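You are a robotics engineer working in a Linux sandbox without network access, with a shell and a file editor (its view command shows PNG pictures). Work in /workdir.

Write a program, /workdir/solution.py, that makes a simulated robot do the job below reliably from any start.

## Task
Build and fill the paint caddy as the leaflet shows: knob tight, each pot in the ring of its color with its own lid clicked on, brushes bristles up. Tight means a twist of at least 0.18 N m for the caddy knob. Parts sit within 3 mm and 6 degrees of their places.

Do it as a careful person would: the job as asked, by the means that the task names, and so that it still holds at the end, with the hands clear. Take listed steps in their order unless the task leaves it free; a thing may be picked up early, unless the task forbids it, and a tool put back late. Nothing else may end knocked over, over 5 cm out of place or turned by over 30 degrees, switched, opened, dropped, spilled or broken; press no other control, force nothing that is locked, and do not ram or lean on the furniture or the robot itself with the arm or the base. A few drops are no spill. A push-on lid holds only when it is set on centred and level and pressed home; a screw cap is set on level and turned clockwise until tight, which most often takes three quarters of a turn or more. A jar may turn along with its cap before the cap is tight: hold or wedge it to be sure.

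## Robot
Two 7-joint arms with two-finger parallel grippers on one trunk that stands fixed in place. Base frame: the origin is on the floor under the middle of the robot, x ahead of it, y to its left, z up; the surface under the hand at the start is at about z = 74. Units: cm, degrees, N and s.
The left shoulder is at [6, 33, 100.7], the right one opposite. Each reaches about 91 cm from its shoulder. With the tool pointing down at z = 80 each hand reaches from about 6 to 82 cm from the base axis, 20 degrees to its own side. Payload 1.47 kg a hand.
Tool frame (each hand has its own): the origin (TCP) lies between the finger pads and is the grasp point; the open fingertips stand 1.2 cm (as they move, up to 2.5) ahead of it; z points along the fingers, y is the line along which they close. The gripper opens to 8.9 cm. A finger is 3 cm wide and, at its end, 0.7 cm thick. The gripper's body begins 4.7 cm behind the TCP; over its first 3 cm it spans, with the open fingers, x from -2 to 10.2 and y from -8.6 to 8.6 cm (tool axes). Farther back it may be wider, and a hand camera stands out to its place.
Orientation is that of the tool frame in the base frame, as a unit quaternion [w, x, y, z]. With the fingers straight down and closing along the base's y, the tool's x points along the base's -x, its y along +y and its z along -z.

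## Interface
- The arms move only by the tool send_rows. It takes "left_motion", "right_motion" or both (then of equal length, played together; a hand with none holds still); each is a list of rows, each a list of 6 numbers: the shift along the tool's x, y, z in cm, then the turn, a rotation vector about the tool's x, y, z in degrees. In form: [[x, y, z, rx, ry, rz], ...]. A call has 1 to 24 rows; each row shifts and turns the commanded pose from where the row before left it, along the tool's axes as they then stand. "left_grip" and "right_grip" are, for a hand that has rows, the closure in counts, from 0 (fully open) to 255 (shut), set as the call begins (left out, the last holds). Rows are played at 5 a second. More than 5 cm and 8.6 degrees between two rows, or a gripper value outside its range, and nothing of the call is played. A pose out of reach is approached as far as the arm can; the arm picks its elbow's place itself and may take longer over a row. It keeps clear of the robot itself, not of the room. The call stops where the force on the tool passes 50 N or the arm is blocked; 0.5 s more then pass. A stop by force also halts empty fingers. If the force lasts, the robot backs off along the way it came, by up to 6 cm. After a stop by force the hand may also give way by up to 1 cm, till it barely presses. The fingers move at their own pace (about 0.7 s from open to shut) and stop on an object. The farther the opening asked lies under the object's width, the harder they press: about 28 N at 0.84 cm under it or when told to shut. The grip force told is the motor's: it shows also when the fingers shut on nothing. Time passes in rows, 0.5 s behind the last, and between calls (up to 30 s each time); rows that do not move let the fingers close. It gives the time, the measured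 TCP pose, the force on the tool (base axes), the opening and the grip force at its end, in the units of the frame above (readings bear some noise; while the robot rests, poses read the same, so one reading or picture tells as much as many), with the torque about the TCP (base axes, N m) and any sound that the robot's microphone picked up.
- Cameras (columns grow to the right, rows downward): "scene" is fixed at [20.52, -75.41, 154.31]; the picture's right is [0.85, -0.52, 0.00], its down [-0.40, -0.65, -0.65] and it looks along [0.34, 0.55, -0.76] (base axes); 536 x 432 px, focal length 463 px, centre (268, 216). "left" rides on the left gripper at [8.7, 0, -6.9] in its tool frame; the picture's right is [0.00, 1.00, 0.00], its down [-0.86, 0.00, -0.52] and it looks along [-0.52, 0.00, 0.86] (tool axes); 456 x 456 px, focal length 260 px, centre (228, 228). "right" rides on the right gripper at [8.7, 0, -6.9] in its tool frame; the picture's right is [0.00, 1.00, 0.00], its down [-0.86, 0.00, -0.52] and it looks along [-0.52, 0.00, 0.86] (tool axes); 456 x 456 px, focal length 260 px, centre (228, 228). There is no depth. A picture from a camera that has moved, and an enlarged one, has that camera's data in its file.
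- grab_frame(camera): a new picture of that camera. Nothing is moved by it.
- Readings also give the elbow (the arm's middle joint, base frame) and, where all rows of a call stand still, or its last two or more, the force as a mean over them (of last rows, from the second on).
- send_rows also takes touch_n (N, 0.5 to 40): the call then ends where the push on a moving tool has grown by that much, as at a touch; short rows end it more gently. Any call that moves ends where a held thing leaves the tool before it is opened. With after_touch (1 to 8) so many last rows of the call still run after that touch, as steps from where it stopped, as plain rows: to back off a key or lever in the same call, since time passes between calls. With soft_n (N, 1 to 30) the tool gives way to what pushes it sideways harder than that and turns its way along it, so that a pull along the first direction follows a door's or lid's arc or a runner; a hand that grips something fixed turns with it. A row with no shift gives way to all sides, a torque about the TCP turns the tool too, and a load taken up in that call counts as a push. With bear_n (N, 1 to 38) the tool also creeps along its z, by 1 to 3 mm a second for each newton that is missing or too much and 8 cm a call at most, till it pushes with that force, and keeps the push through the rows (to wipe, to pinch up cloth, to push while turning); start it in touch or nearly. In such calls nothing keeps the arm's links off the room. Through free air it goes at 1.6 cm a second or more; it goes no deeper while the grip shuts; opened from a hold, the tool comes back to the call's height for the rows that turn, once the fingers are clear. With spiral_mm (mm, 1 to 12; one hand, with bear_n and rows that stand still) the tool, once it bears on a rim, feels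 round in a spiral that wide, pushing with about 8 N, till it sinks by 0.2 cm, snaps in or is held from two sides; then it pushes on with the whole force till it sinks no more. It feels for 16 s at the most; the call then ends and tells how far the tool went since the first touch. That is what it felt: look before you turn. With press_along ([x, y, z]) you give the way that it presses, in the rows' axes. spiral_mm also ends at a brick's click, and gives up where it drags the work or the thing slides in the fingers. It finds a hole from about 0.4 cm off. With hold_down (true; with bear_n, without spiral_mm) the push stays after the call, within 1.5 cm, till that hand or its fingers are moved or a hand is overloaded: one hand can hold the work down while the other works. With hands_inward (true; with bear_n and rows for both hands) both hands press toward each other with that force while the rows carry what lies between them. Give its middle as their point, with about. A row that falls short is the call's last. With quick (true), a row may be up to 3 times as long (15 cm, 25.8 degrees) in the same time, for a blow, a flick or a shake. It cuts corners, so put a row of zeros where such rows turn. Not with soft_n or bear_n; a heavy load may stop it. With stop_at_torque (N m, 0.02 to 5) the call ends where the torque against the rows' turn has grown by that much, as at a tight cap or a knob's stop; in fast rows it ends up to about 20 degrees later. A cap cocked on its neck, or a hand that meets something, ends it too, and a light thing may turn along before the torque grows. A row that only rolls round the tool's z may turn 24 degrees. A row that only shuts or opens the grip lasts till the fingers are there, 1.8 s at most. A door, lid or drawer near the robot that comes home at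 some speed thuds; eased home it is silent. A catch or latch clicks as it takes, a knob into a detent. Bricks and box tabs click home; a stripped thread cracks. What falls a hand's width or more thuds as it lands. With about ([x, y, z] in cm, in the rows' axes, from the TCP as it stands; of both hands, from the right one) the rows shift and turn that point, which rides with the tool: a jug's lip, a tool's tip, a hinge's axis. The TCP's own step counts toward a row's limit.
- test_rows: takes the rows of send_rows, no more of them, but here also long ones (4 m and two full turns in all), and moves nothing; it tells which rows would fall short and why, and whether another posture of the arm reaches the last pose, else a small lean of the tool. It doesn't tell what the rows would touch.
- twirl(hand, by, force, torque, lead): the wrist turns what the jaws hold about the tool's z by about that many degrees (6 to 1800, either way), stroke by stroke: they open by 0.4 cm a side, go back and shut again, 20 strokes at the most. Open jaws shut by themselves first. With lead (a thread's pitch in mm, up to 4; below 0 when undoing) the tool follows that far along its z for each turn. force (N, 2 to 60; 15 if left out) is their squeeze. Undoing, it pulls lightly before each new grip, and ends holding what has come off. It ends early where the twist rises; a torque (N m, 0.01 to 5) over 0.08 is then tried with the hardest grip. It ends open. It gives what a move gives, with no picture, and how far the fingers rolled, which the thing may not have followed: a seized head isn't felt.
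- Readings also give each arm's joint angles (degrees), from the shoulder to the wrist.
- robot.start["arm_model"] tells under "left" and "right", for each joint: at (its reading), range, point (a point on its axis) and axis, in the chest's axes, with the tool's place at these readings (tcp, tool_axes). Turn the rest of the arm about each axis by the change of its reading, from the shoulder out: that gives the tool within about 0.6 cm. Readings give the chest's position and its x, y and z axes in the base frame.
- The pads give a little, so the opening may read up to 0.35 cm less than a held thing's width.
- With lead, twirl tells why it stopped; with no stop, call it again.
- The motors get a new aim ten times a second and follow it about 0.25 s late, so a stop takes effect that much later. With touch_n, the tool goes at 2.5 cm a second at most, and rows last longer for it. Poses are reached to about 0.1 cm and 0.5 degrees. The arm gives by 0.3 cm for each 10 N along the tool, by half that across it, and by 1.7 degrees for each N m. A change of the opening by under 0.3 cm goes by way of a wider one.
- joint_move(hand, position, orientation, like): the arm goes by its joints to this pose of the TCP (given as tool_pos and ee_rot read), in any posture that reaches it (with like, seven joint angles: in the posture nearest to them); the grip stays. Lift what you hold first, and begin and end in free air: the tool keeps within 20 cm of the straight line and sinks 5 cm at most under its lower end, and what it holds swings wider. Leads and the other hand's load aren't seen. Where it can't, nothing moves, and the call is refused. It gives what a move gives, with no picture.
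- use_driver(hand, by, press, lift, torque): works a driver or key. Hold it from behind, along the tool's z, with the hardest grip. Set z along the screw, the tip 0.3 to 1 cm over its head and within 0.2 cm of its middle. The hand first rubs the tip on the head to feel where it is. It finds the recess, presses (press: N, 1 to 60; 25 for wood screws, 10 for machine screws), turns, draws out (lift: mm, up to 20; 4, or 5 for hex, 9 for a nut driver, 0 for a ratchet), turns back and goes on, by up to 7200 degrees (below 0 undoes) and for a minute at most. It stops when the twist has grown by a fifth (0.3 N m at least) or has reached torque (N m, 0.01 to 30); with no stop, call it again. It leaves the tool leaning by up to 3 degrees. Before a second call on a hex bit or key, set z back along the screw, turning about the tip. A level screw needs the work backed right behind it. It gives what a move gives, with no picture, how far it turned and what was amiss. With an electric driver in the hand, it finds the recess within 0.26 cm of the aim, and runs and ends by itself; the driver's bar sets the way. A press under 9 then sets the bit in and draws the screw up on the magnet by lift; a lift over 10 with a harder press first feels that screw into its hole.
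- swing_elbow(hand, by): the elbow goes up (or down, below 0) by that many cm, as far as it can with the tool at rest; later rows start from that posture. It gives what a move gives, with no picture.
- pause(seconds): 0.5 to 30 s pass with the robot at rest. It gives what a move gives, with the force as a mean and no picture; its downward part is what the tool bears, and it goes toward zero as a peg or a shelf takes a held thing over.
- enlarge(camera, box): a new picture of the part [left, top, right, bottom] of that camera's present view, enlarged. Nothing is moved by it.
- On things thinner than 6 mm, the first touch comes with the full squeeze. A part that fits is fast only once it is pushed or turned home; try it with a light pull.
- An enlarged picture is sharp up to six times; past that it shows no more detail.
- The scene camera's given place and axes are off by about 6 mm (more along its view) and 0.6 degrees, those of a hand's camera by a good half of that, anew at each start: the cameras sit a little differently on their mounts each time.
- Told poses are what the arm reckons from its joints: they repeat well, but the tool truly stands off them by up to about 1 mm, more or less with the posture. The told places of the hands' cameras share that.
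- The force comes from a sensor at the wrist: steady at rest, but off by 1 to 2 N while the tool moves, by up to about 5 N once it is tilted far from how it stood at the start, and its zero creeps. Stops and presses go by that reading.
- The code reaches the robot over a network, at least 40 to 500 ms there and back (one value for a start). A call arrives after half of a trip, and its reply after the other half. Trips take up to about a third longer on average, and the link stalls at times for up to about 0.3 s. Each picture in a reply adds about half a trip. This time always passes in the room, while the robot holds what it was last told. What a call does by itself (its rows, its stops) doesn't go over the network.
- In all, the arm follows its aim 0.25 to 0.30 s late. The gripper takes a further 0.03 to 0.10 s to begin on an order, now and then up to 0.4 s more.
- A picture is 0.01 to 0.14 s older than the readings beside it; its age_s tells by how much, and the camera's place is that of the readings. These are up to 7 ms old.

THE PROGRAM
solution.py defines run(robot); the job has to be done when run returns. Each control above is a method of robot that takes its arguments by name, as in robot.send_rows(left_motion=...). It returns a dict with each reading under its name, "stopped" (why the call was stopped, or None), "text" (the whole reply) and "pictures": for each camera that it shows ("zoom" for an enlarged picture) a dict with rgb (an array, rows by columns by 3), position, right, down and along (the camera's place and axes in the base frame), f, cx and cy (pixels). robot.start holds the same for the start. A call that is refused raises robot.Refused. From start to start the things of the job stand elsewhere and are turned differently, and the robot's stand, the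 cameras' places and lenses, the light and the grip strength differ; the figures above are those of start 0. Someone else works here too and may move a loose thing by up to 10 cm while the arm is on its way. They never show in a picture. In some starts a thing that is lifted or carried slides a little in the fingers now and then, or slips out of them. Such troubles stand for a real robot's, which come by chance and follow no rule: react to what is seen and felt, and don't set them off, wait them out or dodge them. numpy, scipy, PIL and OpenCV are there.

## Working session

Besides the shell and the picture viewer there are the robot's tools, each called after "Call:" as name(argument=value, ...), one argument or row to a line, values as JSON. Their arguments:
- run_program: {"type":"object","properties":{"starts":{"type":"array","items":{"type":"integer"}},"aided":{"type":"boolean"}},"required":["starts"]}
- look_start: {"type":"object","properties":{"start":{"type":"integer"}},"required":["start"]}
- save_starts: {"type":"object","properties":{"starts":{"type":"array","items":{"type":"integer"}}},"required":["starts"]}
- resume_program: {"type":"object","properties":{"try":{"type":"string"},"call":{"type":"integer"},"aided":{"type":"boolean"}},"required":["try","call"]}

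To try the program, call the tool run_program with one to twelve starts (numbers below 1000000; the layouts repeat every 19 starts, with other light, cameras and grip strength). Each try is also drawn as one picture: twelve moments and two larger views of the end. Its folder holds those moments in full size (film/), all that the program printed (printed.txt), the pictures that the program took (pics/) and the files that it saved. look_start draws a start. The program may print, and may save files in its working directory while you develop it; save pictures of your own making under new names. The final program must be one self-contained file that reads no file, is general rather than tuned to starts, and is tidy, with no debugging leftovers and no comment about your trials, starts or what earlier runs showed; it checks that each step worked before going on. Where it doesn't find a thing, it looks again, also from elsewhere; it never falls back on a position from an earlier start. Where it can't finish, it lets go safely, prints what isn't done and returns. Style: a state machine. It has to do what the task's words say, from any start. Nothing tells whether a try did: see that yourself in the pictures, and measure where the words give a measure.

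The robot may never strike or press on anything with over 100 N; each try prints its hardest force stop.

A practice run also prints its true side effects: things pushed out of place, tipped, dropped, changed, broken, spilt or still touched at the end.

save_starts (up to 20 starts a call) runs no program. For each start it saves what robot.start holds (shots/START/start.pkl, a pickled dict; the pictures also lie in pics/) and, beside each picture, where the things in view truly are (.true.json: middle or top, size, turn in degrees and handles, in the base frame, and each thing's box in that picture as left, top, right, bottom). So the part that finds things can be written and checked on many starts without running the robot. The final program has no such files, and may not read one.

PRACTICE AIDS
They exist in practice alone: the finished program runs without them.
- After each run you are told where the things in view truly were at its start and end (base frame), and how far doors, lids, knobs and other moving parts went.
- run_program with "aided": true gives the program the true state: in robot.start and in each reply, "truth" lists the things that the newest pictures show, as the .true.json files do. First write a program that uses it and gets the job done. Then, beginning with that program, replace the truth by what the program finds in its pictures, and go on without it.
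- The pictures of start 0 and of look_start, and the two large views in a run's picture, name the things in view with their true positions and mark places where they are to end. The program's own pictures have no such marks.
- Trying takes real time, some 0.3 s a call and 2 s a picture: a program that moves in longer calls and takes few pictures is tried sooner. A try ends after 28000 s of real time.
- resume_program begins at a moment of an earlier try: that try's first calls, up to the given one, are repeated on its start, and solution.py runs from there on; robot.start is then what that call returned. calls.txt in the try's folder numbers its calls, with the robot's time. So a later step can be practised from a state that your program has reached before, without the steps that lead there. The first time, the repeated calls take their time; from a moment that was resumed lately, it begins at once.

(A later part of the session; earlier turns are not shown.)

```bash
cd /workdir && ls -la . src dev && wc -l src/* && cat dev/build.sh && cat src/a_geometry.py
```

```text
.:
total 104
drwxr-xr-x  8 agent agent  4096 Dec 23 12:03 .
drwxr-xr-x 22 root  root   4096 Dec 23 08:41 ..
drwxr-xr-x  2 agent agent  4096 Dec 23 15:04 dev
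drwxr-xr-x  2 agent agent  4096 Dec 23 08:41 pics
drwxr-xr-x 35 agent agent  4096 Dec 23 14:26 runs
drwxr-xr-x 21 agent agent  4096 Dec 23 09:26 shots
-rw-r--r--  1 agent agent 73408 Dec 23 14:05 solution.py
drwxr-xr-x  2 agent agent  4096 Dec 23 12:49 src
drwxr-xr-x  3 agent agent  4096 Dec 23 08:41 start0

dev:
total 168
drwxr-xr-x 2 agent agent  4096 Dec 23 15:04 .
drwxr-xr-x 8 agent agent  4096 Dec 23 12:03 ..
-rw-r--r-- 1 agent agent  3570 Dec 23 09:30 base.py
-rwxr-xr-x 1 agent agent   253 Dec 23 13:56 brief.sh
-rwxr-xr-x 1 agent agent   149 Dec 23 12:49 build.sh
-rw-r--r-- 1 agent agent   977 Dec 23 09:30 e1.py
-rw-r--r-- 1 agent agent  2383 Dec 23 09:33 e2.py
-rw-r--r-- 1 agent agent  2269 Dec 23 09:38 e3.py
-rw-r--r-- 1 agent agent  1626 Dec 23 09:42 e4.py
-rw-r--r-- 1 agent agent   922 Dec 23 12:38 e5.py
-rw-r--r-- 1 agent agent   509 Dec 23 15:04 ed.py
-rw-r--r-- 1 agent agent 59314 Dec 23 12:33 layouts.pkl
-rw-r--r-- 1 agent agent  2856 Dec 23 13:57 lib.py
-rw-r--r-- 1 agent agent  1664 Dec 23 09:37 m1.py
-rw-r--r-- 1 agent agent  2954 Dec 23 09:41 m2.py
-rw-r--r-- 1 agent agent  2716 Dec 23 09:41 m3.py
-rw-r--r-- 1 agent agent  4322 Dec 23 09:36 meas.py
-rw-r--r-- 1 agent agent   685 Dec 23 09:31 mont.py
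-rw-r--r-- 1 agent agent  1673 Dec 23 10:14 p0.py
-rw-r--r-- 1 agent agent  2755 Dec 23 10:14 p1.py
-rw-r--r-- 1 agent agent   762 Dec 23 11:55 s1.py
-rw-r--r-- 1 agent agent  2068 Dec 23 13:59 stat.py
-rw-r--r-- 1 agent agent   783 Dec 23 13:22 t4.py
-rw-r--r-- 1 agent agent  1511 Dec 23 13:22 t7.py
-rw-r--r-- 1 agent agent   136 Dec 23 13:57 v.py
-rw-r--r-- 1 agent agent  5835 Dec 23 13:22 z_debug.py

src:
total 100
drwxr-xr-x 2 agent agent  4096 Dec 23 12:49 .
drwxr-xr-x 8 agent agent  4096 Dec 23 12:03 ..
-rw-r--r-- 1 agent agent 14372 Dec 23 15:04 a_geometry.py
-rw-r--r-- 1 agent agent 11164 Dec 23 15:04 b_vision.py
-rw-r--r-- 1 agent agent 16371 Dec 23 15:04 c_find.py
-rw-r--r-- 1 agent agent  5767 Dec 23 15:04 d_bench.py
-rw-r--r-- 1 agent agent 15706 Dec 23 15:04 e_plan.py
-rw-r--r-- 1 agent agent  5488 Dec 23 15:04 f_hand.py
-rw-r--r-- 1 agent agent 15566 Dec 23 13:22 g_job.py
  321 src/a_geometry.py
  220 src/b_vision.py
  306 src/c_find.py
  117 src/d_bench.py
  286 src/e_plan.py
  121 src/f_hand.py
  339 src/g_job.py
 1710 total
#!/bin/sh
cd /workdir && cat src/[a-y]_*.py "$@" > solution.py && python3 -c "import ast;ast.parse(open('solution.py').read())" && wc -l solution.py
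"""Builds and fills the paint caddy with two arms, guided by the hand cameras.

Lengths are in cm and angles in degrees. A pose is a 4 x 4 matrix in the robot's base frame; the
origin of a part is the middle of its underside and its z is its axis.
"""
import colorsys
import itertools
from dataclasses import dataclass, replace
from enum import Enum, auto
from functools import cached_property, lru_cache

import cv2
import numpy as np
from scipy.ndimage import maximum_filter
from scipy.optimize import least_squares
from scipy.spatial import ConvexHull
from scipy.spatial.transform import Rotation

TABLE = 74.0
X, Y, Z = np.eye(3)


# --------------------------------------------------------------------------------------- poses

def rot(vector):
    """Rotation matrix (or matrices) of a rotation vector in degrees."""
    return Rotation.from_rotvec(np.asarray(vector, float), degrees=True).as_matrix()


def turn_of(matrix):
    return Rotation.from_matrix(matrix[:3, :3]).as_rotvec(degrees=True)


def pose(position=(0, 0, 0), axes=np.eye(3)):
    result = np.eye(4)
    result[:3, :3], result[:3, 3] = axes, position
    return result


def standing(x, y, yaw=0.0, z=TABLE):
    return pose((x, y, z), rot(Z * yaw))


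def inverse(frame):
    return pose(-frame[:3, 3] @ frame[:3, :3], frame[:3, :3].T)


def apply(frame, points):
    return np.asarray(points, float) @ frame[:3, :3].T + frame[:3, 3]


def shifted(frame, shift):
    return pose(frame[:3, 3] + shift, frame[:3, :3])


def wrap(angle, period=360.0):
    return (angle + period / 2) % period - period / 2


def bearing(vector):
    return float(np.degrees(np.arctan2(vector[1], vector[0])))


def heading(angle):
    return np.array([np.cos(np.radians(angle)), np.sin(np.radians(angle)), 0.0])


def yaw_of(frame):
    return bearing(frame[:3, 0])


def tilt_of(frame):
    return float(np.degrees(np.arccos(np.clip(frame[2, 2], -1, 1))))


def apart(a, b):
    """Level distance between two poses."""
    return float(np.linalg.norm(a[:2, 3] - b[:2, 3]))


def angle_between(a, b):
    return float(np.linalg.norm(turn_of(inverse(a) @ b)))


def attitude(yaw, lean=0.0):
    """Tool axes: fingers down, camera towards yaw, fingers swung towards the camera's side by lean."""
    return rot(Z * yaw) @ rot(-Y * lean) @ np.diag([1.0, -1.0, -1.0])


def spread(low, high, step):
    """Evenly spaced values that cover low to high, at most step apart."""
    return np.linspace(low, high, int(np.ceil((high - low) / step - 1e-9)) + 1)


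# -------------------------------------------------------------------------------------- shapes

class Shape:
    """What a thing fills and which edges it shows, in its own frame.

    solids: upright cones (x, y, foot z, foot radius, top z, top radius).
    circles: level edges (x, y, z, radius). lines: straight edges (start, end).
    face: height of the circles by which the thing is spotted from above.
    period: the least turn about its axis that leaves it as it was, 0 for a round thing.
    reversible: whether it is the same upside down. sides: the solids whose flanks show, if not all.
    """

    def __init__(self, solids=(), circles=(), lines=(), face=None, period=0, reversible=False, spacing=0.3, sides=None):
        self.solids = np.array(solids, float).reshape(-1, 6)
        self.sides = self.solids if sides is None else np.array(sides, float).reshape(-1, 6)
        self.face, self.period, self.reversible, self.spacing = face, period, reversible, spacing
        points, tangents = [np.zeros((0, 3))], [np.zeros((0, 3))]
        for x, y, z, radius in circles:
            count = int(np.clip(2 * np.pi * radius / spacing, 20, 120))
            out = np.array([heading(a) for a in np.arange(count) * 360 / count])
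            points.append((x, y, z) + radius * out)
            tangents.append(np.cross(Z, out))
        for start, end in np.array(lines, float).reshape(-1, 2, 3):
            points.append(self.along(start, end))
            tangents.append(np.tile((end - start) / np.linalg.norm(end - start), (len(points[-1]), 1)))
        self.points, self.tangents = np.vstack(points), np.vstack(tangents)
        self.height = max(self.solids[:, 4].max(initial=0), face or 0)
        self.radius = (np.hypot(*self.solids[:, :2].T) + self.solids[:, [3, 5]].max(1)).max(initial=0)

    def along(self, start, end):
        count = max(2, int(np.linalg.norm(end - start) / self.spacing))
        return start + np.outer((np.arange(count) + 0.5) / count, end - start)

    def outline(self, eye):
        """Points and tangents of the edges and flanks that show from eye."""
        points, tangents = [self.points], [self.tangents]
        for x, y, z0, r0, z1, r1 in self.sides:
            towards = eye[:2] - (x, y)
            distance = np.linalg.norm(towards)
            if distance > 1.5 * max(r0, r1):
                swing = np.degrees(np.arccos(max(r0, r1) / distance))
                for side in (heading(bearing(towards) + swing), heading(bearing(towards) - swing)):
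                    start, end = (x, y, z0) + r0 * side, (x, y, z1) + r1 * side
                    points.append(self.along(start, end))
                    tangents.append(np.tile((end - start) / np.linalg.norm(end - start), (len(points[-1]), 1)))
        points, tangents = np.vstack(points), np.vstack(tangents)
        shown = ~self.hides(points, eye, -0.04)
        return points[shown], tangents[shown]

    def hides(self, points, eye, grown):
        """Which points lie behind the solids, grown by so much, as seen from eye."""
        x, y, z0, r0, z1, r1 = self.solids.T
        ray = eye - points
        rise = np.where(abs(ray[:, 2:]) < 1e-6, 1e-6, ray[:, 2:])
        ends = (z0 - grown - points[:, 2:]) / rise, (z1 + grown - points[:, 2:]) / rise
        first, last = np.maximum(np.minimum(*ends), 0), np.minimum(np.maximum(*ends), 1)
        dx, dy = points[:, :1] - x, points[:, 1:2] - y
        nearest = -(dx * ray[:, :1] + dy * ray[:, 1:2]) / (ray[:, :1] ** 2 + ray[:, 1:2] ** 2 + 1e-9)
        t = np.clip(nearest, first, last)
        gap = np.hypot(dx + t * ray[:, :1], dy + t * ray[:, 1:2])
        return ((first < last) & (gap < np.minimum(r0, r1) + grown)).any(1)

    def distance(self, points):
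        """How far each point keeps from the solids, which are taken down to the table."""
        x, y, _, r0, top, r1 = self.solids.T
        aside = np.hypot(points[:, :1] - x, points[:, 1:2] - y) - np.maximum(r0, r1)
        above = points[:, 2:] - top
        return np.where((aside > 0) & (above > 0), np.hypot(aside, above), np.maximum(aside, above)).min(1)

    @cached_property
    def skin(self):
        """Points all over the solids."""
        rings = [(x, y, z, max(r0, r1)) for x, y, z0, r0, z1, r1 in self.solids for z in spread(z0, z1, 1.0)]
        rings += [(x, y, z, r0 / 2) for x, y, z0, r0, z1, _ in self.solids if r0 > 1.2 for z in (z0, z1)]
        return np.array([(x, y, z) + radius * heading(a) for x, y, z, radius in rings for a in range(0, 360, 30)])

    @cached_property
    def symmetries(self):
        """The turns that leave it as it was."""
        spins = [standing(0, 0, yaw, 0) for yaw in np.arange(0, 360, self.period or 7.5)]
        return spins + [pose(Z * self.height, rot(Y * 180)) @ spin for spin in spins if self.reversible]


class Block(Shape):
    """A convex thing that stands on the table, given by its corners and the edges that it shows."""

    def __init__(self, corners, lines, **traits):
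        super().__init__(lines=lines, **traits)
        corners = np.array(corners, float)
        planes = np.unique(ConvexHull(corners).equations.round(6), axis=0)
        self.planes = planes[planes[:, 2] > -0.99]
        self.height, self.radius = corners[:, 2].max(), np.hypot(*corners[:, :2].T).max()

    def gaps(self, points):
        return points @ self.planes[:, :3].T + self.planes[:, 3]

    def distance(self, points):
        return self.gaps(points).max(1)

    def hides(self, points, eye, grown):
        rates = (eye - points) @ self.planes[:, :3].T + 1e-9
        crossings = (grown - self.gaps(points)) / rates
        return np.where(rates < 0, crossings, 0).max(1).clip(0) < np.where(rates > 0, crossings, 1).min(1).clip(max=1)


def rod(z0, z1, radius, x=0.0, y=0.0):
    return x, y, z0, radius, z1, radius


def rims(*pairs, x=0.0, y=0.0):
    return [(x, y, z, radius) for z, radius in pairs]


def corners_of(half_x, half_y, z):
    return [(x * half_x, y * half_y, z) for x, y in ((1, 1), (-1, 1), (-1, -1), (1, -1))]


def rectangle(half_x, half_y, z):
    corners = corners_of(half_x, half_y, z)
    return list(zip(corners, corners[1:] + corners[:1]))


def tube(radius, height):
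    edges = rims(*[pair for z, inward in ((0, 0.08), (height, -0.08)) for pair in ((z, radius), (z, 0.84), (z + inward, 0.755))])
    return Shape([rod(0.06, height - 0.06, radius)], edges, face=height, reversible=True)


HUES = {"red": 355, "orange": 24, "yellow": 51, "green": 130, "blue": 221, "purple": 273}
RINGS = {colour: 7.3 * heading(-90 + 60 * k)[:2] for k, colour in enumerate(HUES)}
SOCKETS = [3.2 * heading(45 + 90 * k)[:2] for k in range(4)]
DECK, RING_TOP, SOCKET_TOP, POST_TOP, STUD_TOP = 1.8, 3.0, 2.8, 12.6, 14.0
RACK_FLOOR, RACK_TOP, RACK_HOLES = 0.6, 4.5, (-8.25, -2.75, 2.75, 8.25)

BASE = Shape(
    [rod(0, 1.63, 10.2), rod(DECK, POST_TOP, 0.65), rod(POST_TOP, STUD_TOP, 0.3)]
    + [rod(DECK, RING_TOP, 2.25, x, y) for x, y in RINGS.values()]
    + [rod(DECK, SOCKET_TOP, 0.98, x, y) for x, y in SOCKETS],
    rims((1.63, 10.2))
    + [c for x, y in RINGS.values() for c in rims((DECK, 2.25), (RING_TOP, 2.25), x=x, y=y)]
    + [c for x, y in SOCKETS for c in rims((DECK, 0.98), (SOCKET_TOP, 0.98), x=x, y=y)],
    face=1.63, period=360, spacing=0.4, sides=())
HOLDER = Shape(
    [rod(0, 1.8, 1.3)] + [rod(0, 0.6, 1.12, x, y) for x, y in SOCKETS],
    [c for x, y in SOCKETS for c in rims((0, 1.12), (0.7, 1.12), (0.58, 0.72), x=x, y=y)],
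    rectangle(1.15, 1.15, 1.8) + rectangle(0.6, 0.6, 1.8), face=0.7, period=90, sides=())
SPACER = tube(1.16, 5.2)
GRIP = tube(1.36, 4.0)
KNOB = Shape([rod(0, 1.4, 1.2), rod(1.4, 2.4, 1.5)], rims((0, 1.2), (1.4, 1.5), (2.4, 1.5)), face=2.4, spacing=0.2)
POT = Shape([rod(0, 3.0, 1.8), rod(3.0, 3.8, 1.72)], rims((0.13, 1.8), (3.03, 1.72), (3.8, 1.72), (3.8, 1.47)), face=3.8)
LID = Shape([rod(0, 1.05, 2.05)], rims((0, 2.05), (0, 1.76), (1.05, 2.05)), face=1.05, spacing=0.25)
BRUSH = Shape(
    [(0, 0, 0, 0.5, 4.0, 0.6), (0, 0, 4.0, 0.6, 11.1, 0.62), (0, 0, 11.1, 0.62, 14.2, 0.56),
     (0, 0, 14.2, 0.54, 15.0, 0.59), (0, 0, 15.0, 0.59, 16.1, 0.4), (0, 0, 16.1, 0.4, 17.1, 0.1)],
    rims((0, 0.5), (11.1, 0.62), (14.2, 0.56)), spacing=0.5)
RACK = Block(corners_of(11.2, 2.25, 0) + corners_of(11.2, 2.25, RACK_TOP),
             rectangle(11.2, 2.25, 0) + rectangle(11.2, 2.25, RACK_TOP), face=RACK_TOP, period=180, spacing=0.4)
LEAFLET = Block([(x, y, z) for x, z in ((0, 0), (15.5, 27), (20.5, 27), (20.5, 0)) for y in (-21, 21)],
                [((0, -21, 0), (0, 21, 0))] + [((0, y, 0), (10.9, y, 19)) for y in (-21, 21)], spacing=1.5)


def gaps_to(points, shape, frame):
    """How far each point keeps from a thing and from the room under it."""
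    if frame[2, 2] > 0.99:
        return shape.distance(apply(inverse(frame), points))
    return Shape([rod(0, z, 0.15, x, y) for x, y, z in apply(frame, shape.skin)]).distance(points)


def clearance(points, obstacles, enough):
    """How far the points keep from the obstacles, up to enough."""
    least = enough
    for shape, frame in obstacles:
        sine, cosine = np.hypot(*frame[:2, 2]), max(frame[2, 2], 0)
        near = points[points[:, 2] < frame[2, 3] + cosine * shape.height + sine * shape.radius + least]
        near = near[np.hypot(*(near[:, :2] - frame[:2, 3]).T) < shape.radius + sine * shape.height + least]
        if len(near):
            least = min(least, gaps_to(near, shape, frame).min())
    return least


# ------------------------------------------------------------------------------------- gripper

FULL_OPENING = 8.89
PALM = 10                       # the blocks before this one are the fingers
CAMERA = pose((8.7, 0, -6.9), rot(-Y * 31.2) @ rot(Z * 90))


def fingertip(opening):
    """How far the fingertips stand ahead of the tool's origin."""
    return np.sqrt(5.5 ** 2 - (opening / 2 - 0.9) ** 2) - 3.0


def gripper_blocks(opening):
    """The hand as convex blocks, each given by the corners of its two end faces (tool axes)."""
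    half, tip = opening / 2, fingertip(opening)

    def level(x0, x1, y0, y1, z):
        return [(x0, y0, z), (x1, y0, z), (x1, y1, z), (x0, y1, z)]

    def span(x, y0, y1, z):
        return level(-x, x, half + y0, half + y1, tip + z)

    finger = np.array([(span(1.5, 0, 0.7, 0), span(1.5, 0, 0.7, -0.8)),
                       (span(1.5, 0, 1.3, -0.8), span(1.5, 0, 1.3, -3.9)),
                       (span(1.4, 0.3, 1.7, -3.9), span(1.4, 0.3, 3.5, -5.5)),
                       (span(1.4, 0.3, 3.5, -5.5), span(0.9, 0.3, 5.05, -6.7)),
                       (span(0.7, 2.0, 5.05, -6.7), span(0.7, 2.0, 4.6, -9.0))])
    body = np.array([(level(-2.4, 2.4, -5, 5, -4.7), level(-3.7, 3.7, -5, 5, -15.5)),
                     (level(-4.2, 4.2, -5.2, 5.2, -15.5), level(-4.8, 4.8, -5.2, 5.2, -24.7)),
                     (level(-5.5, -3, -1.7, 1.7, -8.1), level(-5.5, -3, -1.7, 1.7, -12)),
                     (level(3.2, 4.2, -0.6, 0.6, -11.4), level(8, 9, -0.6, 0.6, -8.4)),
                     (level(7.5, 11.3, -1.4, 1.4, -6.5), level(7.5, 11.3, -1.4, 1.4, -10.2))])
    return np.concatenate([finger, finger * (1, -1, 1), body])


@lru_cache(maxsize=None)
def gripper_skin(opening):
    """Points all over the hand, closer together near the fingertips."""
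    points = []
    for front, back in gripper_blocks(opening):
        step = 0.7 if front[0, 2] > -4.5 else 1.2 if front[0, 2] > -15 else 2.5
        for t in spread(0, 1, step / np.linalg.norm(front - back, axis=1).max()):
            a, b, _, d = front + t * (back - front)
            for u, v in itertools.product(spread(0, 1, step / np.linalg.norm(b - a)),
                                          spread(0, 1, step / np.linalg.norm(d - a))):
                if t == 0 or u in (0, 1) or v in (0, 1):
                    points.append(a + u * (b - a) + v * (d - a))
    return np.array(points)
```

```bash
cd /workdir && cat src/b_vision.py
```

```text
# ------------------------------------------------------------------------------------ pictures

def lookup(image, pixels):
    """The image's values at these pixels (an array of any shape that ends in column, row)."""
    flat = pixels.reshape(-1, 2).astype(np.float32)
    padded = np.zeros((-(-len(flat) // 1024) * 1024, 2), np.float32)
    padded[:len(flat)] = flat
    values = cv2.remap(image, padded.reshape(-1, 1024, 2), None, cv2.INTER_LINEAR)
    return values.reshape(len(padded), -1)[:len(flat)].reshape(pixels.shape[:-1] + image.shape[2:])


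def edge_field(image, floor):
    """Edge directions as doubled-angle vectors, whose length tends to 1 for edges well over floor."""
    gx, gy = (cv2.Sobel(image, cv2.CV_32F, *order, scale=1 / 8) for order in ((1, 0), (0, 1)))
    vectors = np.dstack([(gx * gx - gy * gy).sum(2), (2 * gx * gy).sum(2)])
    strength = np.linalg.norm(vectors, axis=2, keepdims=True)
    return vectors / (strength + np.float32(floor ** 2))


def doubled(normals):
    return np.stack([normals[..., 0] ** 2 - normals[..., 1] ** 2, 2 * normals[..., 0] * normals[..., 1]], -1)


@dataclass
class Tint:
    hue: float
    saturation: float
    value: float

    @classmethod
    def of(cls, rgb):
        hue, saturation, value = colorsys.rgb_to_hsv(*(np.asarray(rgb, float) / 255))
        return cls(hue * 360, saturation, value)

    def near(self, hue, within, least_saturation):
        return abs(wrap(self.hue - hue)) < within and self.saturation > least_saturation

    @property
    def paint(self):
        """The name of the paint that this is, or None."""
        name = min(HUES, key=lambda colour: abs(wrap(self.hue - HUES[colour])))
        return name if self.near(HUES[name], 38 if name == "green" else 22, 0.42 if name == "blue" else 0.3) else None


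class View:
    """A picture from a hand's camera, with the camera's model."""

    def __init__(self, picture, opening, mount_error):
        self.rgb = np.ascontiguousarray(picture["rgb"][..., :3], np.uint8)
        self.f, self.centre = picture["f"], np.array([picture["cx"], picture["cy"]]) - 0.5
        axes = Rotation.from_matrix(np.array([picture[k] for k in ("right", "down", "along")]).T).as_matrix()
        self.told = pose(picture["position"], axes)
        self.tool = self.told @ inverse(CAMERA)
        self.opening = opening
        self.soft = cv2.GaussianBlur(np.sqrt(self.rgb.astype(np.float32) / 255), (0, 0), 1.0)
        grain = np.median(np.linalg.norm(np.diff(self.soft, axis=1), axis=2))
        self.floor = float(np.clip(3 * grain, 0.007, 0.014))
        self.edges = edge_field(self.soft, self.floor)
        self.remount(mount_error)

    def remount(self, error):
        """Takes the camera to sit off its told place by error (shift and turn in its own axes)."""
        self.camera = self.told @ pose(error[:3], rot(error[3:]))
        self.eye = self.camera[:3, 3]
        inside = np.zeros(self.rgb.shape[:2], np.float32)
        inside[2:-2, 2:-2] = 1
        self.inside = self.without(inside, [gripper_blocks(self.opening)[PALM]])
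        self.free = self.without(self.inside, gripper_blocks(self.opening)[:PALM])

    def without(self, mask, blocks):
        mask = mask.copy()
        for block in blocks:
            corners = block.reshape(-1, 3)
            corners = corners + 0.15 * np.sign(corners - corners.mean(0))
            corners[:, 2] = np.maximum(corners[:, 2], -7.5)
            pixels = np.clip(self.project(apply(self.tool, corners)), -2e4, 2e4).astype(np.int32)
            cv2.fillConvexPoly(mask, cv2.convexHull(pixels), 0)
        return mask

    def project(self, points):
        local = (points - self.eye) @ self.camera[:3, :3]
        return self.centre + self.f * local[..., :2] / np.maximum(local[..., 2:], 0.1)

    def scale(self, point):
        """Pixels to the cm at a point."""
        return self.f / max((point - self.eye) @ self.camera[:3, 2], 1.0)

    def normals(self, points, tangents):
        way = self.project(points + 0.01 * tangents) - self.project(points)
        return way[..., ::-1] * (1, -1) / (np.linalg.norm(way, axis=-1, keepdims=True) + 1e-12)

    def shows(self, points, others=()):
        """Which points are in the picture and hidden neither by others nor by the fingers."""
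        pixels, local = self.project(points), apply(inverse(self.tool), points)
        in_front = (abs(local[:, 1]) < self.opening / 2 + 0.15) | (local[:, 0] > 1.5)
        shown = np.where(in_front, lookup(self.inside, pixels), lookup(self.free, pixels)) > 0.99
        for shape, frame in others:
            back = inverse(frame)
            shown &= ~shape.hides(apply(back, points), apply(back, self.eye), 0.0)
        return shown

    def tint(self, points, others=(), vivid=False):
        """The median colour at those points that show, or of the most vivid third of them."""
        points = points[self.shows(points, others)]
        if len(points) < 3:
            return Tint(np.nan, np.nan, np.nan)
        colours = lookup(self.rgb, self.project(points)).astype(float)
        if vivid:
            colours = colours[np.argsort(colours.min(1) / (colours.max(1) + 20))[:len(colours) // 3]]
        return Tint.of(np.median(colours, axis=0))

    def plan(self, image, height, corner, cell, size):
        """The image as it falls on a level plane: rows run along y and columns along x from corner."""
        axes = self.camera[:3, :3]
        plane = axes.T @ np.column_stack([cell * X, cell * Y, (*corner, height) - self.eye])
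        lens = np.array([[self.f, 0, self.centre[0]], [0, self.f, self.centre[1]], [0, 0, 1]])
        return cv2.warpPerspective(image, lens @ plane, size, flags=cv2.INTER_LINEAR | cv2.WARP_INVERSE_MAP)


@dataclass
class Match:
    """A shape laid over pictures: how well the edges agree, what share of them shows and how many points."""
    pose: np.ndarray
    support: float
    seen: float
    count: int


def edges_of(view, shape, frame, others):
    points, tangents = shape.outline(apply(inverse(frame), view.eye))
    points, tangents = apply(frame, points), tangents @ frame[:3, :3].T
    shown = view.shows(points, others)
    return points[shown], tangents[shown], shown.mean()


def moved(frame, pivot, step):
    """The frame after a step (shift, turn) made in the pivot's axes and about its origin."""
    return pivot @ pose(step[:3], rot(step[3:])) @ inverse(pivot) @ frame


def support(views, shape, frame, others=()):
    agreements, shares = [], []
    for view in views:
        points, tangents, seen = edges_of(view, shape, frame, others)
        shares.append(seen)
        if len(points) >= 8:
            pixels, normals = view.project(points), view.normals(points, tangents)
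            near = pixels[:, None] + normals[:, None] * np.array([-0.7, 0, 0.7])[:, None]
            agreements.extend((lookup(view.edges, near) * doubled(normals)[:, None]).sum(2).max(1))
    return Match(frame, float(np.mean(agreements or [0])), float(np.mean(shares)), len(agreements))


def search(view, shape, frame, pivot, spans, others=(), keep=1):
    """The best poses on a grid of steps within spans (shift, turn) from frame, best first."""
    points, tangents, _ = edges_of(view, shape, frame, others)
    if len(points) < 8:
        return [frame]
    stride = 1 + len(points) // 150
    points, tangents = points[::stride], tangents[::stride]
    pixels, normals = view.project(points), view.normals(points, tangents)
    speeds = [np.sqrt(np.mean((view.project(apply(moved(np.eye(4), pivot, 0.01 * unit), points)) - pixels) ** 2) * 2) / 0.01
              for unit in np.eye(6)]
    pitch = 2.5
    while np.prod([2 * np.ceil(s * v / pitch) + 1 for s, v in zip(spans, speeds)]) > 6000:
        pitch *= 1.15
    ticks = [np.linspace(-s, s, 2 * int(np.ceil(s * v / pitch)) + 1) for s, v in zip(spans, speeds)]
    steps = np.stack(np.meshgrid(*ticks, indexing="ij"), -1).reshape(-1, 6)
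    turns = pivot[:3, :3] @ rot(steps[:, 3:])
    places = pivot[:3, 3] + steps[:, :3] @ pivot[:3, :3].T
    tried = apply(inverse(pivot), points) @ turns.transpose(0, 2, 1) + places[:, None]
    edges = cv2.GaussianBlur(view.edges, (0, 0), 0.4 * pitch)
    scores = np.einsum("kni,ni->k", lookup(edges, view.project(tried)), doubled(normals))
    grid = scores.reshape([len(t) for t in ticks])
    peaks = np.flatnonzero(grid == maximum_filter(grid, 3))
    return [moved(frame, pivot, steps[k]) for k in peaks[np.argsort(-scores[peaks])[:keep]]]


def nearest_edges(view, points, tangents, reach, nudges):
    """For each point: the way in pixels to the nearest edge, how sure that is, and how each nudge moves it."""
    pixels, normals = view.project(points), view.normals(points, tangents)
    offsets = np.arange(-reach - 1, reach + 1.1, 0.5)
    profile = lookup(view.soft, pixels[:, None] + normals[:, None] * offsets[:, None])
    slope, offsets = np.linalg.norm(profile[:, 2:] - profile[:, :-2], axis=2), offsets[2:-2]
    before, at, after = slope[:, :-2], slope[:, 1:-1], slope[:, 2:]
    merit = ((at >= before) & (at > after)) * at / (at + 2 * view.floor) * np.exp(-(offsets / reach) ** 2)
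    best = np.arange(len(points)), merit.argmax(1)
    bend = np.minimum(before[best] - 2 * at[best] + after[best], -1e-9)
    gaps = offsets[best[1]] + 0.25 * (before[best] - after[best]) / bend
    trust = (merit[best] > 0) * at[best] ** 2 / (at[best] ** 2 + view.floor ** 2)
    return gaps, trust, np.column_stack([((view.project(apply(nudge, points)) - pixels) * normals).sum(1) for nudge in nudges])


def refine(views, shape, frame, pivot, play, others=(), reaches=(5, 3, 2, 2)):
    """Draws the shape onto the nearest edges; play is how freely it may shift and turn."""
    play = np.asarray(play, float)
    units = np.diag(play)[play > 0]
    amounts, nudges = np.zeros(len(units)), [moved(np.eye(4), pivot, 0.01 * unit) for unit in units]
    for reach in reaches:
        outlines = [(view, *edges_of(view, shape, moved(frame, pivot, amounts @ units), others)[:2]) for view in views]
        found = [nearest_edges(*outline, reach, nudges) for outline in outlines if len(outline[1]) >= 8]
        if not found:
            break
        gaps, trust, pulls = (np.concatenate(column) for column in zip(*found))
        pulls, change = pulls / 0.01, np.zeros(len(units))
        for _ in range(4):
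            weights = trust / (1 + ((gaps - pulls @ change) / (0.3 * reach)) ** 2) / 4
            change = np.linalg.solve(pulls.T @ (pulls * weights[:, None]) + np.eye(len(units)),
                                     pulls.T @ (gaps * weights) - amounts)
        amounts += change
    return support(views, shape, moved(frame, pivot, amounts @ units), others)


def locate(view, shape, frame, spans, play, pivot=None, others=(), keep=3):
    """Searches round frame, refines the likeliest poses and returns the best match."""
    pivot = pose(frame[:3, 3]) if pivot is None else pivot
    matches = [refine([view], shape, start, start @ inverse(frame) @ pivot, play, others)
               for start in search(view, shape, frame, pivot, spans, others, keep)]
    return max(matches, key=lambda match: match.support)
```

```bash
cd /workdir && cat src/c_find.py
```

```text
# ------------------------------------------------------------------------------ finding things

BENCH = np.array([[22.0, -72.0], [104.0, 66.0]])        # the part of the table that is searched


def field_of(view, cell):
    """Corner and size of the grid of table cells that a view can show."""
    rows, columns = view.rgb.shape[:2]
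    corners = np.array(list(itertools.product((0, columns), (0, rows))))
    rays = np.column_stack([(corners - view.centre) / view.f, np.ones(4)]) @ view.camera[:3, :3].T
    feet = view.eye[:2] + rays[:, :2] * (view.eye[2] - TABLE) / np.maximum(-rays[:, 2:], 0.5 * np.linalg.norm(rays[:, :2], axis=1, keepdims=True))
    feet = np.vstack([feet, view.eye[:2]])
    low, high = np.clip(feet.min(0), *BENCH), np.clip(feet.max(0), *BENCH)
    return low, tuple(int(n) for n in np.maximum((high - low) / cell, 8))


def peaks(scores, least, distance, count):
    rows, columns = np.nonzero((scores >= least) & (scores == cv2.dilate(scores, np.ones((distance, distance)))))
    order = np.argsort(-scores[rows, columns])[:count]
    return list(zip(rows[order], columns[order]))


def spot(view, shape, count, cell=0.14):
    """Likely poses of a shape that stands on the table, by the circles of its face."""
    corner, size = field_of(view, cell)
    height = TABLE + shape.face
    edges = edge_field(cv2.GaussianBlur(view.plan(view.soft, height, corner, cell, size), (0, 0), 0.7), view.floor)
    edges *= view.plan(view.free, height, corner, cell, size)[..., None]
    on_face = shape.points[:, 2] == shape.face
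    half = int(shape.radius / cell) + 2
    yaws = np.arange(0, shape.period, np.degrees(3 * cell / shape.radius)) if 0 < shape.period < 360 else [0]
    scores = []
    for yaw in yaws:
        cells = np.round(shape.points[on_face] @ rot(Z * yaw).T / cell).astype(int) + half
        kernel = np.zeros((2 * half + 1, 2 * half + 1, 2), np.float32)
        np.add.at(kernel, (cells[:, 1], cells[:, 0]), -doubled(shape.tangents[on_face] @ rot(Z * yaw).T) / on_face.sum())
        scores.append(sum(cv2.filter2D(edges[..., k], -1, kernel[..., k], borderType=cv2.BORDER_CONSTANT) for k in (0, 1)))
    scores = np.array(scores)
    return [standing(*(corner + cell * np.array([column, row])), yaws[scores[:, row, column].argmax()])
            for row, column in peaks(scores.max(0), 0.27, 11, count)]


def circle(z, *radii):
    return np.array([radius * heading(a) + Z * z for radius in radii for a in range(0, 360, 20)])


class Look:
    """The colours on and round a shape that is laid over a picture."""

    def __init__(self, view, shape, frame, others=()):
        self.view, self.frame, self.others = view, frame, [(shape, frame), *others]
        self.towards = bearing(apply(inverse(frame), view.eye))
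        self.ground = view.tint(apply(standing(*frame[:2, 3]), circle(0.1, shape.radius + 1.2)), self.others)

    def at(self, *points, vivid=False):
        return self.view.tint(apply(self.frame, np.vstack(points)), self.others, vivid)

    def flank(self, z0, z1, radius):
        return np.array([radius * heading(self.towards + a) + Z * z for a in (-30, 0, 30) for z in np.linspace(z0, z1, 5)])

    def brightness(self, tint):
        return tint.value / self.ground.value


def pot_colour(look):
    neck = look.at(circle(3.85, 1.6))
    white = neck.saturation < 0.35 and look.brightness(neck) > 1.05
    return look.at(circle(3.85, 0.5, 0.9), look.flank(0.5, 2.5, 1.85), vivid=True).paint if white else None


def lid_colour(look):
    middle, edge = look.at(circle(1.2, 0.4, 0.9)), look.at(circle(1.2, 1.7))
    even = abs(middle.value - edge.value) < 0.25 * edge.value and abs(middle.saturation - edge.saturation) < 0.2
    return look.at(circle(1.2, 0.9, 1.7), look.flank(0.3, 0.8, 2.1), vivid=True).paint if even else None


def spacer_colour(look):
    top, bore = look.at(circle(5.25, 1.0)), look.at(circle(5.25, 0.35))
    grey = top.saturation < 0.3 and look.brightness(top) > 0.95 and bore.value < 0.55 * top.value
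    return "grey" if grey and not look.at(look.flank(1, 4.5, 1.2), vivid=True).near(10, 50, 0.25) else None


def grip_colour(look):
    body = look.at(circle(4.05, 1.1), look.flank(0.6, 3.5, 1.4), vivid=True)
    dark = look.brightness(body) < 1.05 and look.brightness(look.at(circle(4.05, 0.35))) < 0.45
    return "brown" if dark and body.near(0, 50, 0.08) else None


def knob_colour(look):
    beside = look.at(circle(2.45, 1.8))
    bare = beside.paint != "yellow" and look.brightness(beside) < 1.3
    return "gold" if bare and look.at(circle(2.45, 0.5, 1.1), vivid=True).near(45, 13, 0.4) else None


def holder_colour(look):
    rings = look.at(*(circle(0.75, 0.95) + (x, y, 0) for x, y in SOCKETS))
    return "black" if rings.saturation < 0.4 and look.brightness(rings) < 0.85 else None


@dataclass(frozen=True, eq=False)
class Kind:
    """A sort of part. It is gripped across width, between its heights low and high.

    On its way onto the base its underside meets something at the heights in gates. It ends at seat,
    and counts as home when it is seen within slack of that height.
    """
    name: str
    shape: Shape
    colour_of: object
    width: float
    low: float
    high: float
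    gates: tuple
    seat: float
    slack: float

    def is_home(self, offset, leeway=1.0):
        """Whether a part with this pose in the frame of its seat sits there."""
        return (np.hypot(*offset[:2, 3]) < 0.2 + self.slack * leeway and abs(offset[2, 3]) < self.slack * leeway
                and tilt_of(offset) < 3 + 2 * leeway)


SPACERS = Kind("spacer", SPACER, spacer_colour, 2.3, 3.9, 5.2, (STUD_TOP, POST_TOP), DECK, 0.35)
HOLDERS = Kind("brush holder", HOLDER, holder_colour, 2.3, 0.9, 1.8, (STUD_TOP, POST_TOP), 7.0, 0.35)
GRIPS = Kind("carrying grip", GRIP, grip_colour, 2.7, 1.8, 4.0, (STUD_TOP, POST_TOP), 8.8, 0.35)
KNOBS = Kind("knob", KNOB, knob_colour, 3.0, 1.0, 2.4, (STUD_TOP,), 12.9, 0.3)
POTS = Kind("pot", POT, pot_colour, 3.6, 1.8, 3.0, (RING_TOP,), DECK, 0.3)
LIDS = Kind("lid", LID, lid_colour, 4.1, 0.3, 1.05, (5.6,), 4.9, 0.2)
BRUSHES = Kind("brush", BRUSH, None, 1.25, 11.75, 14.2, (7.7, SOCKET_TOP), 1.85, 0.75)
LOOSE_KINDS = (POTS, LIDS, HOLDERS, GRIPS, SPACERS, KNOBS)              # the least mistakable first


@dataclass
class Sighting:
    kind: Kind
    colour: str
    pose: np.ndarray
    weight: float


def sightings(view, kinds, fixtures):
    """The parts of these kinds that stand loose in the picture, clear of the fixtures."""
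    found = []
    for kind in kinds:
        shape = kind.shape
        for frame in spot(view, shape, 3 if shape.period else 14):
            if clearance(frame[None, :3, 3], fixtures, 1) < 0.5 or not kind.colour_of(Look(view, shape, frame, fixtures)):
                continue
            match = refine([view], shape, frame, frame, (0.4, 0.4, 0.2, 0, 0, 3 * bool(shape.period)), fixtures, (3, 2))
            look = Look(view, shape, match.pose, fixtures)
            alone = all(apart(match.pose, s.pose) > 1.0 + s.kind.shape.radius for s in found)
            if match.support > 0.6 and match.seen > 0.5 and look.ground.saturation < 0.33 and alone and kind.colour_of(look):
                weight = (match.support - 0.5) * match.seen * view.scale(frame[:3, 3])
                found.append(Sighting(kind, kind.colour_of(look), on_table(match.pose), weight))
    return found


def on_table(frame):
    return standing(*frame[:2, 3], yaw_of(frame))


def find_rack(view):
    """The match of the wooden brush rack anywhere in the picture, or None."""
    rim = np.array([(x, y, RACK_TOP) for x in np.linspace(-10.4, 10.4, 9) for y in (-1.5, 1.5)])
    for frame in spot(view, RACK, 3, 0.25):
        match = locate(view, RACK, frame, (0.6, 0.4, 0, 0, 0, 3), (0.5, 0.5, 0.3, 0, 0, 3), frame)
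        wood = [view.tint(apply(match.pose, points)).near(32, 14, 0.25) for points in np.split(rim, 3)]
        if match.support > 0.45 and match.seen > 0.7 and all(wood):
            return match
    return None


def ring_agreement(view, frame):
    """The share of the visible ring tops that has the colour that it should have."""
    points = np.vstack([circle(RING_TOP, 2.1) + (x, y, 0) for x, y in RINGS.values()])
    points, hues = apply(frame, points), np.repeat(list(HUES.values()), len(points) // len(RINGS))
    colours = cv2.cvtColor(lookup(view.rgb, view.project(points))[None].astype(np.float32) / 255, cv2.COLOR_RGB2HSV)[0]
    shown = view.shows(points)
    return (shown & (abs(wrap(colours[:, 0] - hues)) < 16) & (colours[:, 1] > 0.3)).sum() / max(shown.sum(), 60)


def find_base(view, riders=()):
    """The match of the caddy's base anywhere in the picture, or None. riders are the parts on it."""
    for frame in spot(view, BASE, 3, 0.25):
        frame = max((standing(*frame[:2, 3], yaw) for yaw in range(0, 360, 4)), key=lambda f: ring_agreement(view, f))
        others = [(part.shape, frame @ part.place) for part in riders]
        match = locate(view, BASE, frame, (0.6, 0.6, 0, 0, 0, 8), (0.5, 0.5, 0.4, 0.4, 0.4, 3), others=others)
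        if match.support > 0.5 and ring_agreement(view, match.pose) > 0.45:
            return match
    return None


def find_leaflet(views, base):
    """The leaflet's pose, from its lower and side edges in several pictures."""
    places = np.array(list(itertools.product(np.arange(6, 36, 0.6), np.arange(-24, 24, 0.8), [0]))) + (*base[:2, 3], TABLE)
    yaws = np.arange(-24, 25, 2)
    scores = np.zeros((len(yaws), len(places)))
    for view in views:
        edges = cv2.GaussianBlur(edge_field(view.soft, 2 * view.floor) * view.free[..., None], (0, 0), 2.0)
        for row, yaw in zip(scores, yaws):
            points, tangents = LEAFLET.points[::2] @ rot(Z * yaw).T, LEAFLET.tangents[::2] @ rot(Z * yaw).T
            points = places[:, None] + points
            row += (lookup(edges, view.project(points)) * doubled(view.normals(points, tangents))).sum((1, 2))
    row, column = np.unravel_index(scores.argmax(), scores.shape)
    return standing(*places[column, :2], yaws[row])


def mount_error_from(views, base):
    """How far a hand's camera sits off its told place, from its pictures of the base. None if they disagree."""
    matches = [(view, locate(view, BASE, base, (2, 2, 0, 0, 0, 6), (1, 1, 1, 1, 1, 3))) for view in views]
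    seen = [(view.told, inverse(view.camera) @ match.pose) for view, match in matches if match.support > 0.55]
    if len(seen) < 2:
        return None

    def misfit(guess):
        back, error = inverse(standing(*guess[6:])), pose(guess[:3], rot(guess[3:6]))
        rests = [back @ told @ error @ local for told, local in seen]
        return np.concatenate([np.r_[rest[:3, 3] / 0.05, turn_of(rest) / 0.12] for rest in rests]
                              + [guess[:6] / 0.35, [(guess[9] - TABLE) / 0.1]])

    best = least_squares(misfit, np.r_[np.zeros(6), base[:2, 3], yaw_of(base), TABLE])
    return best.x[:6] if len(seen) == len(views) and best.cost < 60 else None


# ------------------------------------------------------------------- finding a part that fell

# hue, how far from it, saturation from and to, brightness from and to (against the picture's median)
WINDOWS = {**{colour: (hue, 38 if colour == "green" else 18, 0.4, 1, 0.2, 9) for colour, hue in HUES.items()},
           "teal": (190, 18, 0.45, 1, 0.2, 9), "gold": (46, 13, 0.35, 1, 0.2, 9), "brown": (10, 35, 0.1, 1, 0, 1.0),
           "black": (0, 181, 0, 0.4, 0, 0.8), "grey": (0, 181, 0, 0.3, 0.5, 9)}


def colour_map(view, colour):
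    """1 where the picture may show a part of this colour, else 0."""
    hue, saturation, value = cv2.split(cv2.cvtColor(view.soft ** 2, cv2.COLOR_RGB2HSV))
    value = value / np.median(value[view.free > 0])
    middle, within, palest, fullest, darkest, brightest = WINDOWS[colour]
    return ((abs(wrap(hue - middle)) < within) & (saturation >= palest) & (saturation <= fullest)
            & (value >= darkest) & (value <= brightest)).astype(np.float32)


def all_ways_up(shape):
    """Turns that cover every way in which the shape can lie."""
    step = np.degrees(0.9 / np.hypot(shape.radius, shape.height / 2))
    tilts = spread(0, 90, step)
    for tilt in tilts if shape.reversible else np.r_[tilts, 90 + tilts[1:]]:
        for azimuth in spread(0, 360, step / max(np.sin(np.radians(tilt)), 0.01))[1:]:
            for spin in spread(0, shape.period, step)[1:] if shape.period else [0]:
                yield rot(Z * azimuth) @ rot(Y * tilt) @ rot(Z * spin)


def likely_middles(views, maps, shape, around, others, reach=16.0, cell=0.4):
    """Points that have the part's colour, and edges near by, in all the pictures that show them."""
    ticks, size = np.arange(-reach, reach, cell), np.hypot(shape.radius, shape.height / 2)
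    points = np.stack(np.meshgrid(ticks, ticks, np.arange(0.55, 10, cell)), -1).reshape(-1, 3) + (*around[:2], TABLE)
    votes, scores = np.zeros(len(points)), np.zeros(len(points))
    for view, colours in zip(views, maps):
        scale = view.scale(np.array([*around[:2], TABLE]))
        edgy = cv2.GaussianBlur(np.linalg.norm(view.edges, axis=2) * colours, (0, 0), 0.6 * min(shape.radius, 2) * scale)
        merit = lookup(cv2.GaussianBlur(colours, (0, 0), 0.35 * min(shape.radius, 2) * scale) * np.minimum(edgy / 0.08, 1), view.project(points))
        shown = view.shows(points, others)
        votes += shown
        scores += shown * np.log(merit + 0.02)
    scores = np.where(votes >= 2, scores / np.maximum(votes, 1), -np.inf)
    points, scores = points[scores > np.log(0.3)], scores[scores > np.log(0.3)]
    propped = np.any([gaps_to(points, *other) < size for other in others], axis=0)
    kept = np.flatnonzero(propped | (points[:, 2] < TABLE + size))
    kept = kept[np.argsort(-scores[kept])[:12000 if shape.radius < 3 and size < 4 else 2500]]
    return points[kept], propped[kept]


def find_fallen(views, shape, colour, around, others, hunches):
    """The pose of a part that lies in any way near around, or None. hunches are poses that are tried too."""
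    maps, middle = [colour_map(view, colour) for view in views], Z * shape.height / 2
    fields = [cv2.GaussianBlur(view.edges * view.free[..., None], (0, 0), 0.17 * view.scale(np.array([*around[:2], TABLE]))) for view in views]
    points, propped = likely_middles(views, maps, shape, around, others)
    guesses = []
    for axes in all_ways_up(shape):
        air = points[:, 2] + ((shape.skin - middle) @ axes[2]).min() - TABLE
        places = points[(air > -0.3) & (propped | (air < 0.3))]
        if len(places):
            scores = np.zeros(len(places))
            for view, field in zip(views, fields):
                edge, tangents = shape.outline((view.eye - np.median(places, axis=0)) @ axes + middle)
                stride = 1 + len(edge) // 45
                edge, tangents = (edge[::stride] - middle) @ axes.T, tangents[::stride] @ axes.T
                normals = view.normals(np.median(places, axis=0) + edge, tangents)
                scores += np.einsum("kni,ni->k", lookup(field, view.project(places[:, None] + edge)), doubled(normals)) / len(edge)
            guesses += [(scores[k], pose(places[k] - axes @ middle, axes)) for k in np.argsort(-scores)[:3]]
    starts = sorted(hunches, key=lambda frame: -support(views, shape, frame, others).support)[:6]
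    for _, frame in sorted(guesses, key=lambda guess: -guess[0]):
        if len(starts) < 50 and all(np.linalg.norm(frame[:3, 3] - other[:3, 3]) > 0.9 for other in starts):
            starts.append(frame)
    best, most = None, 0.0
    for frame in starts:
        match = refine(views, shape, frame, frame @ pose(middle), (0.5, 0.5, 0.5, 12, 12, 12 * bool(shape.period)), others, (7, 5, 3, 2, 2))
        flesh = apply(match.pose, shape.skin * (0.8, 0.8, 0.9) + 0.1 * middle)
        share = np.mean([value for view, colours in zip(views, maps)
                         for value in lookup(colours, view.project(flesh))[view.shows(flesh, others)]] or [0])
        twin = any(other is shape and np.linalg.norm(apply(place, middle) - apply(match.pose, middle)) < 1 for other, place in others)
        merit = (match.support - 0.35) * match.count * share
        if match.support > 0.5 and match.seen > 0.3 and share > 0.35 and flesh[:, 2].min() > TABLE - 0.4 and not twin and merit > most:
            best, most = match.pose, merit
    return best
```

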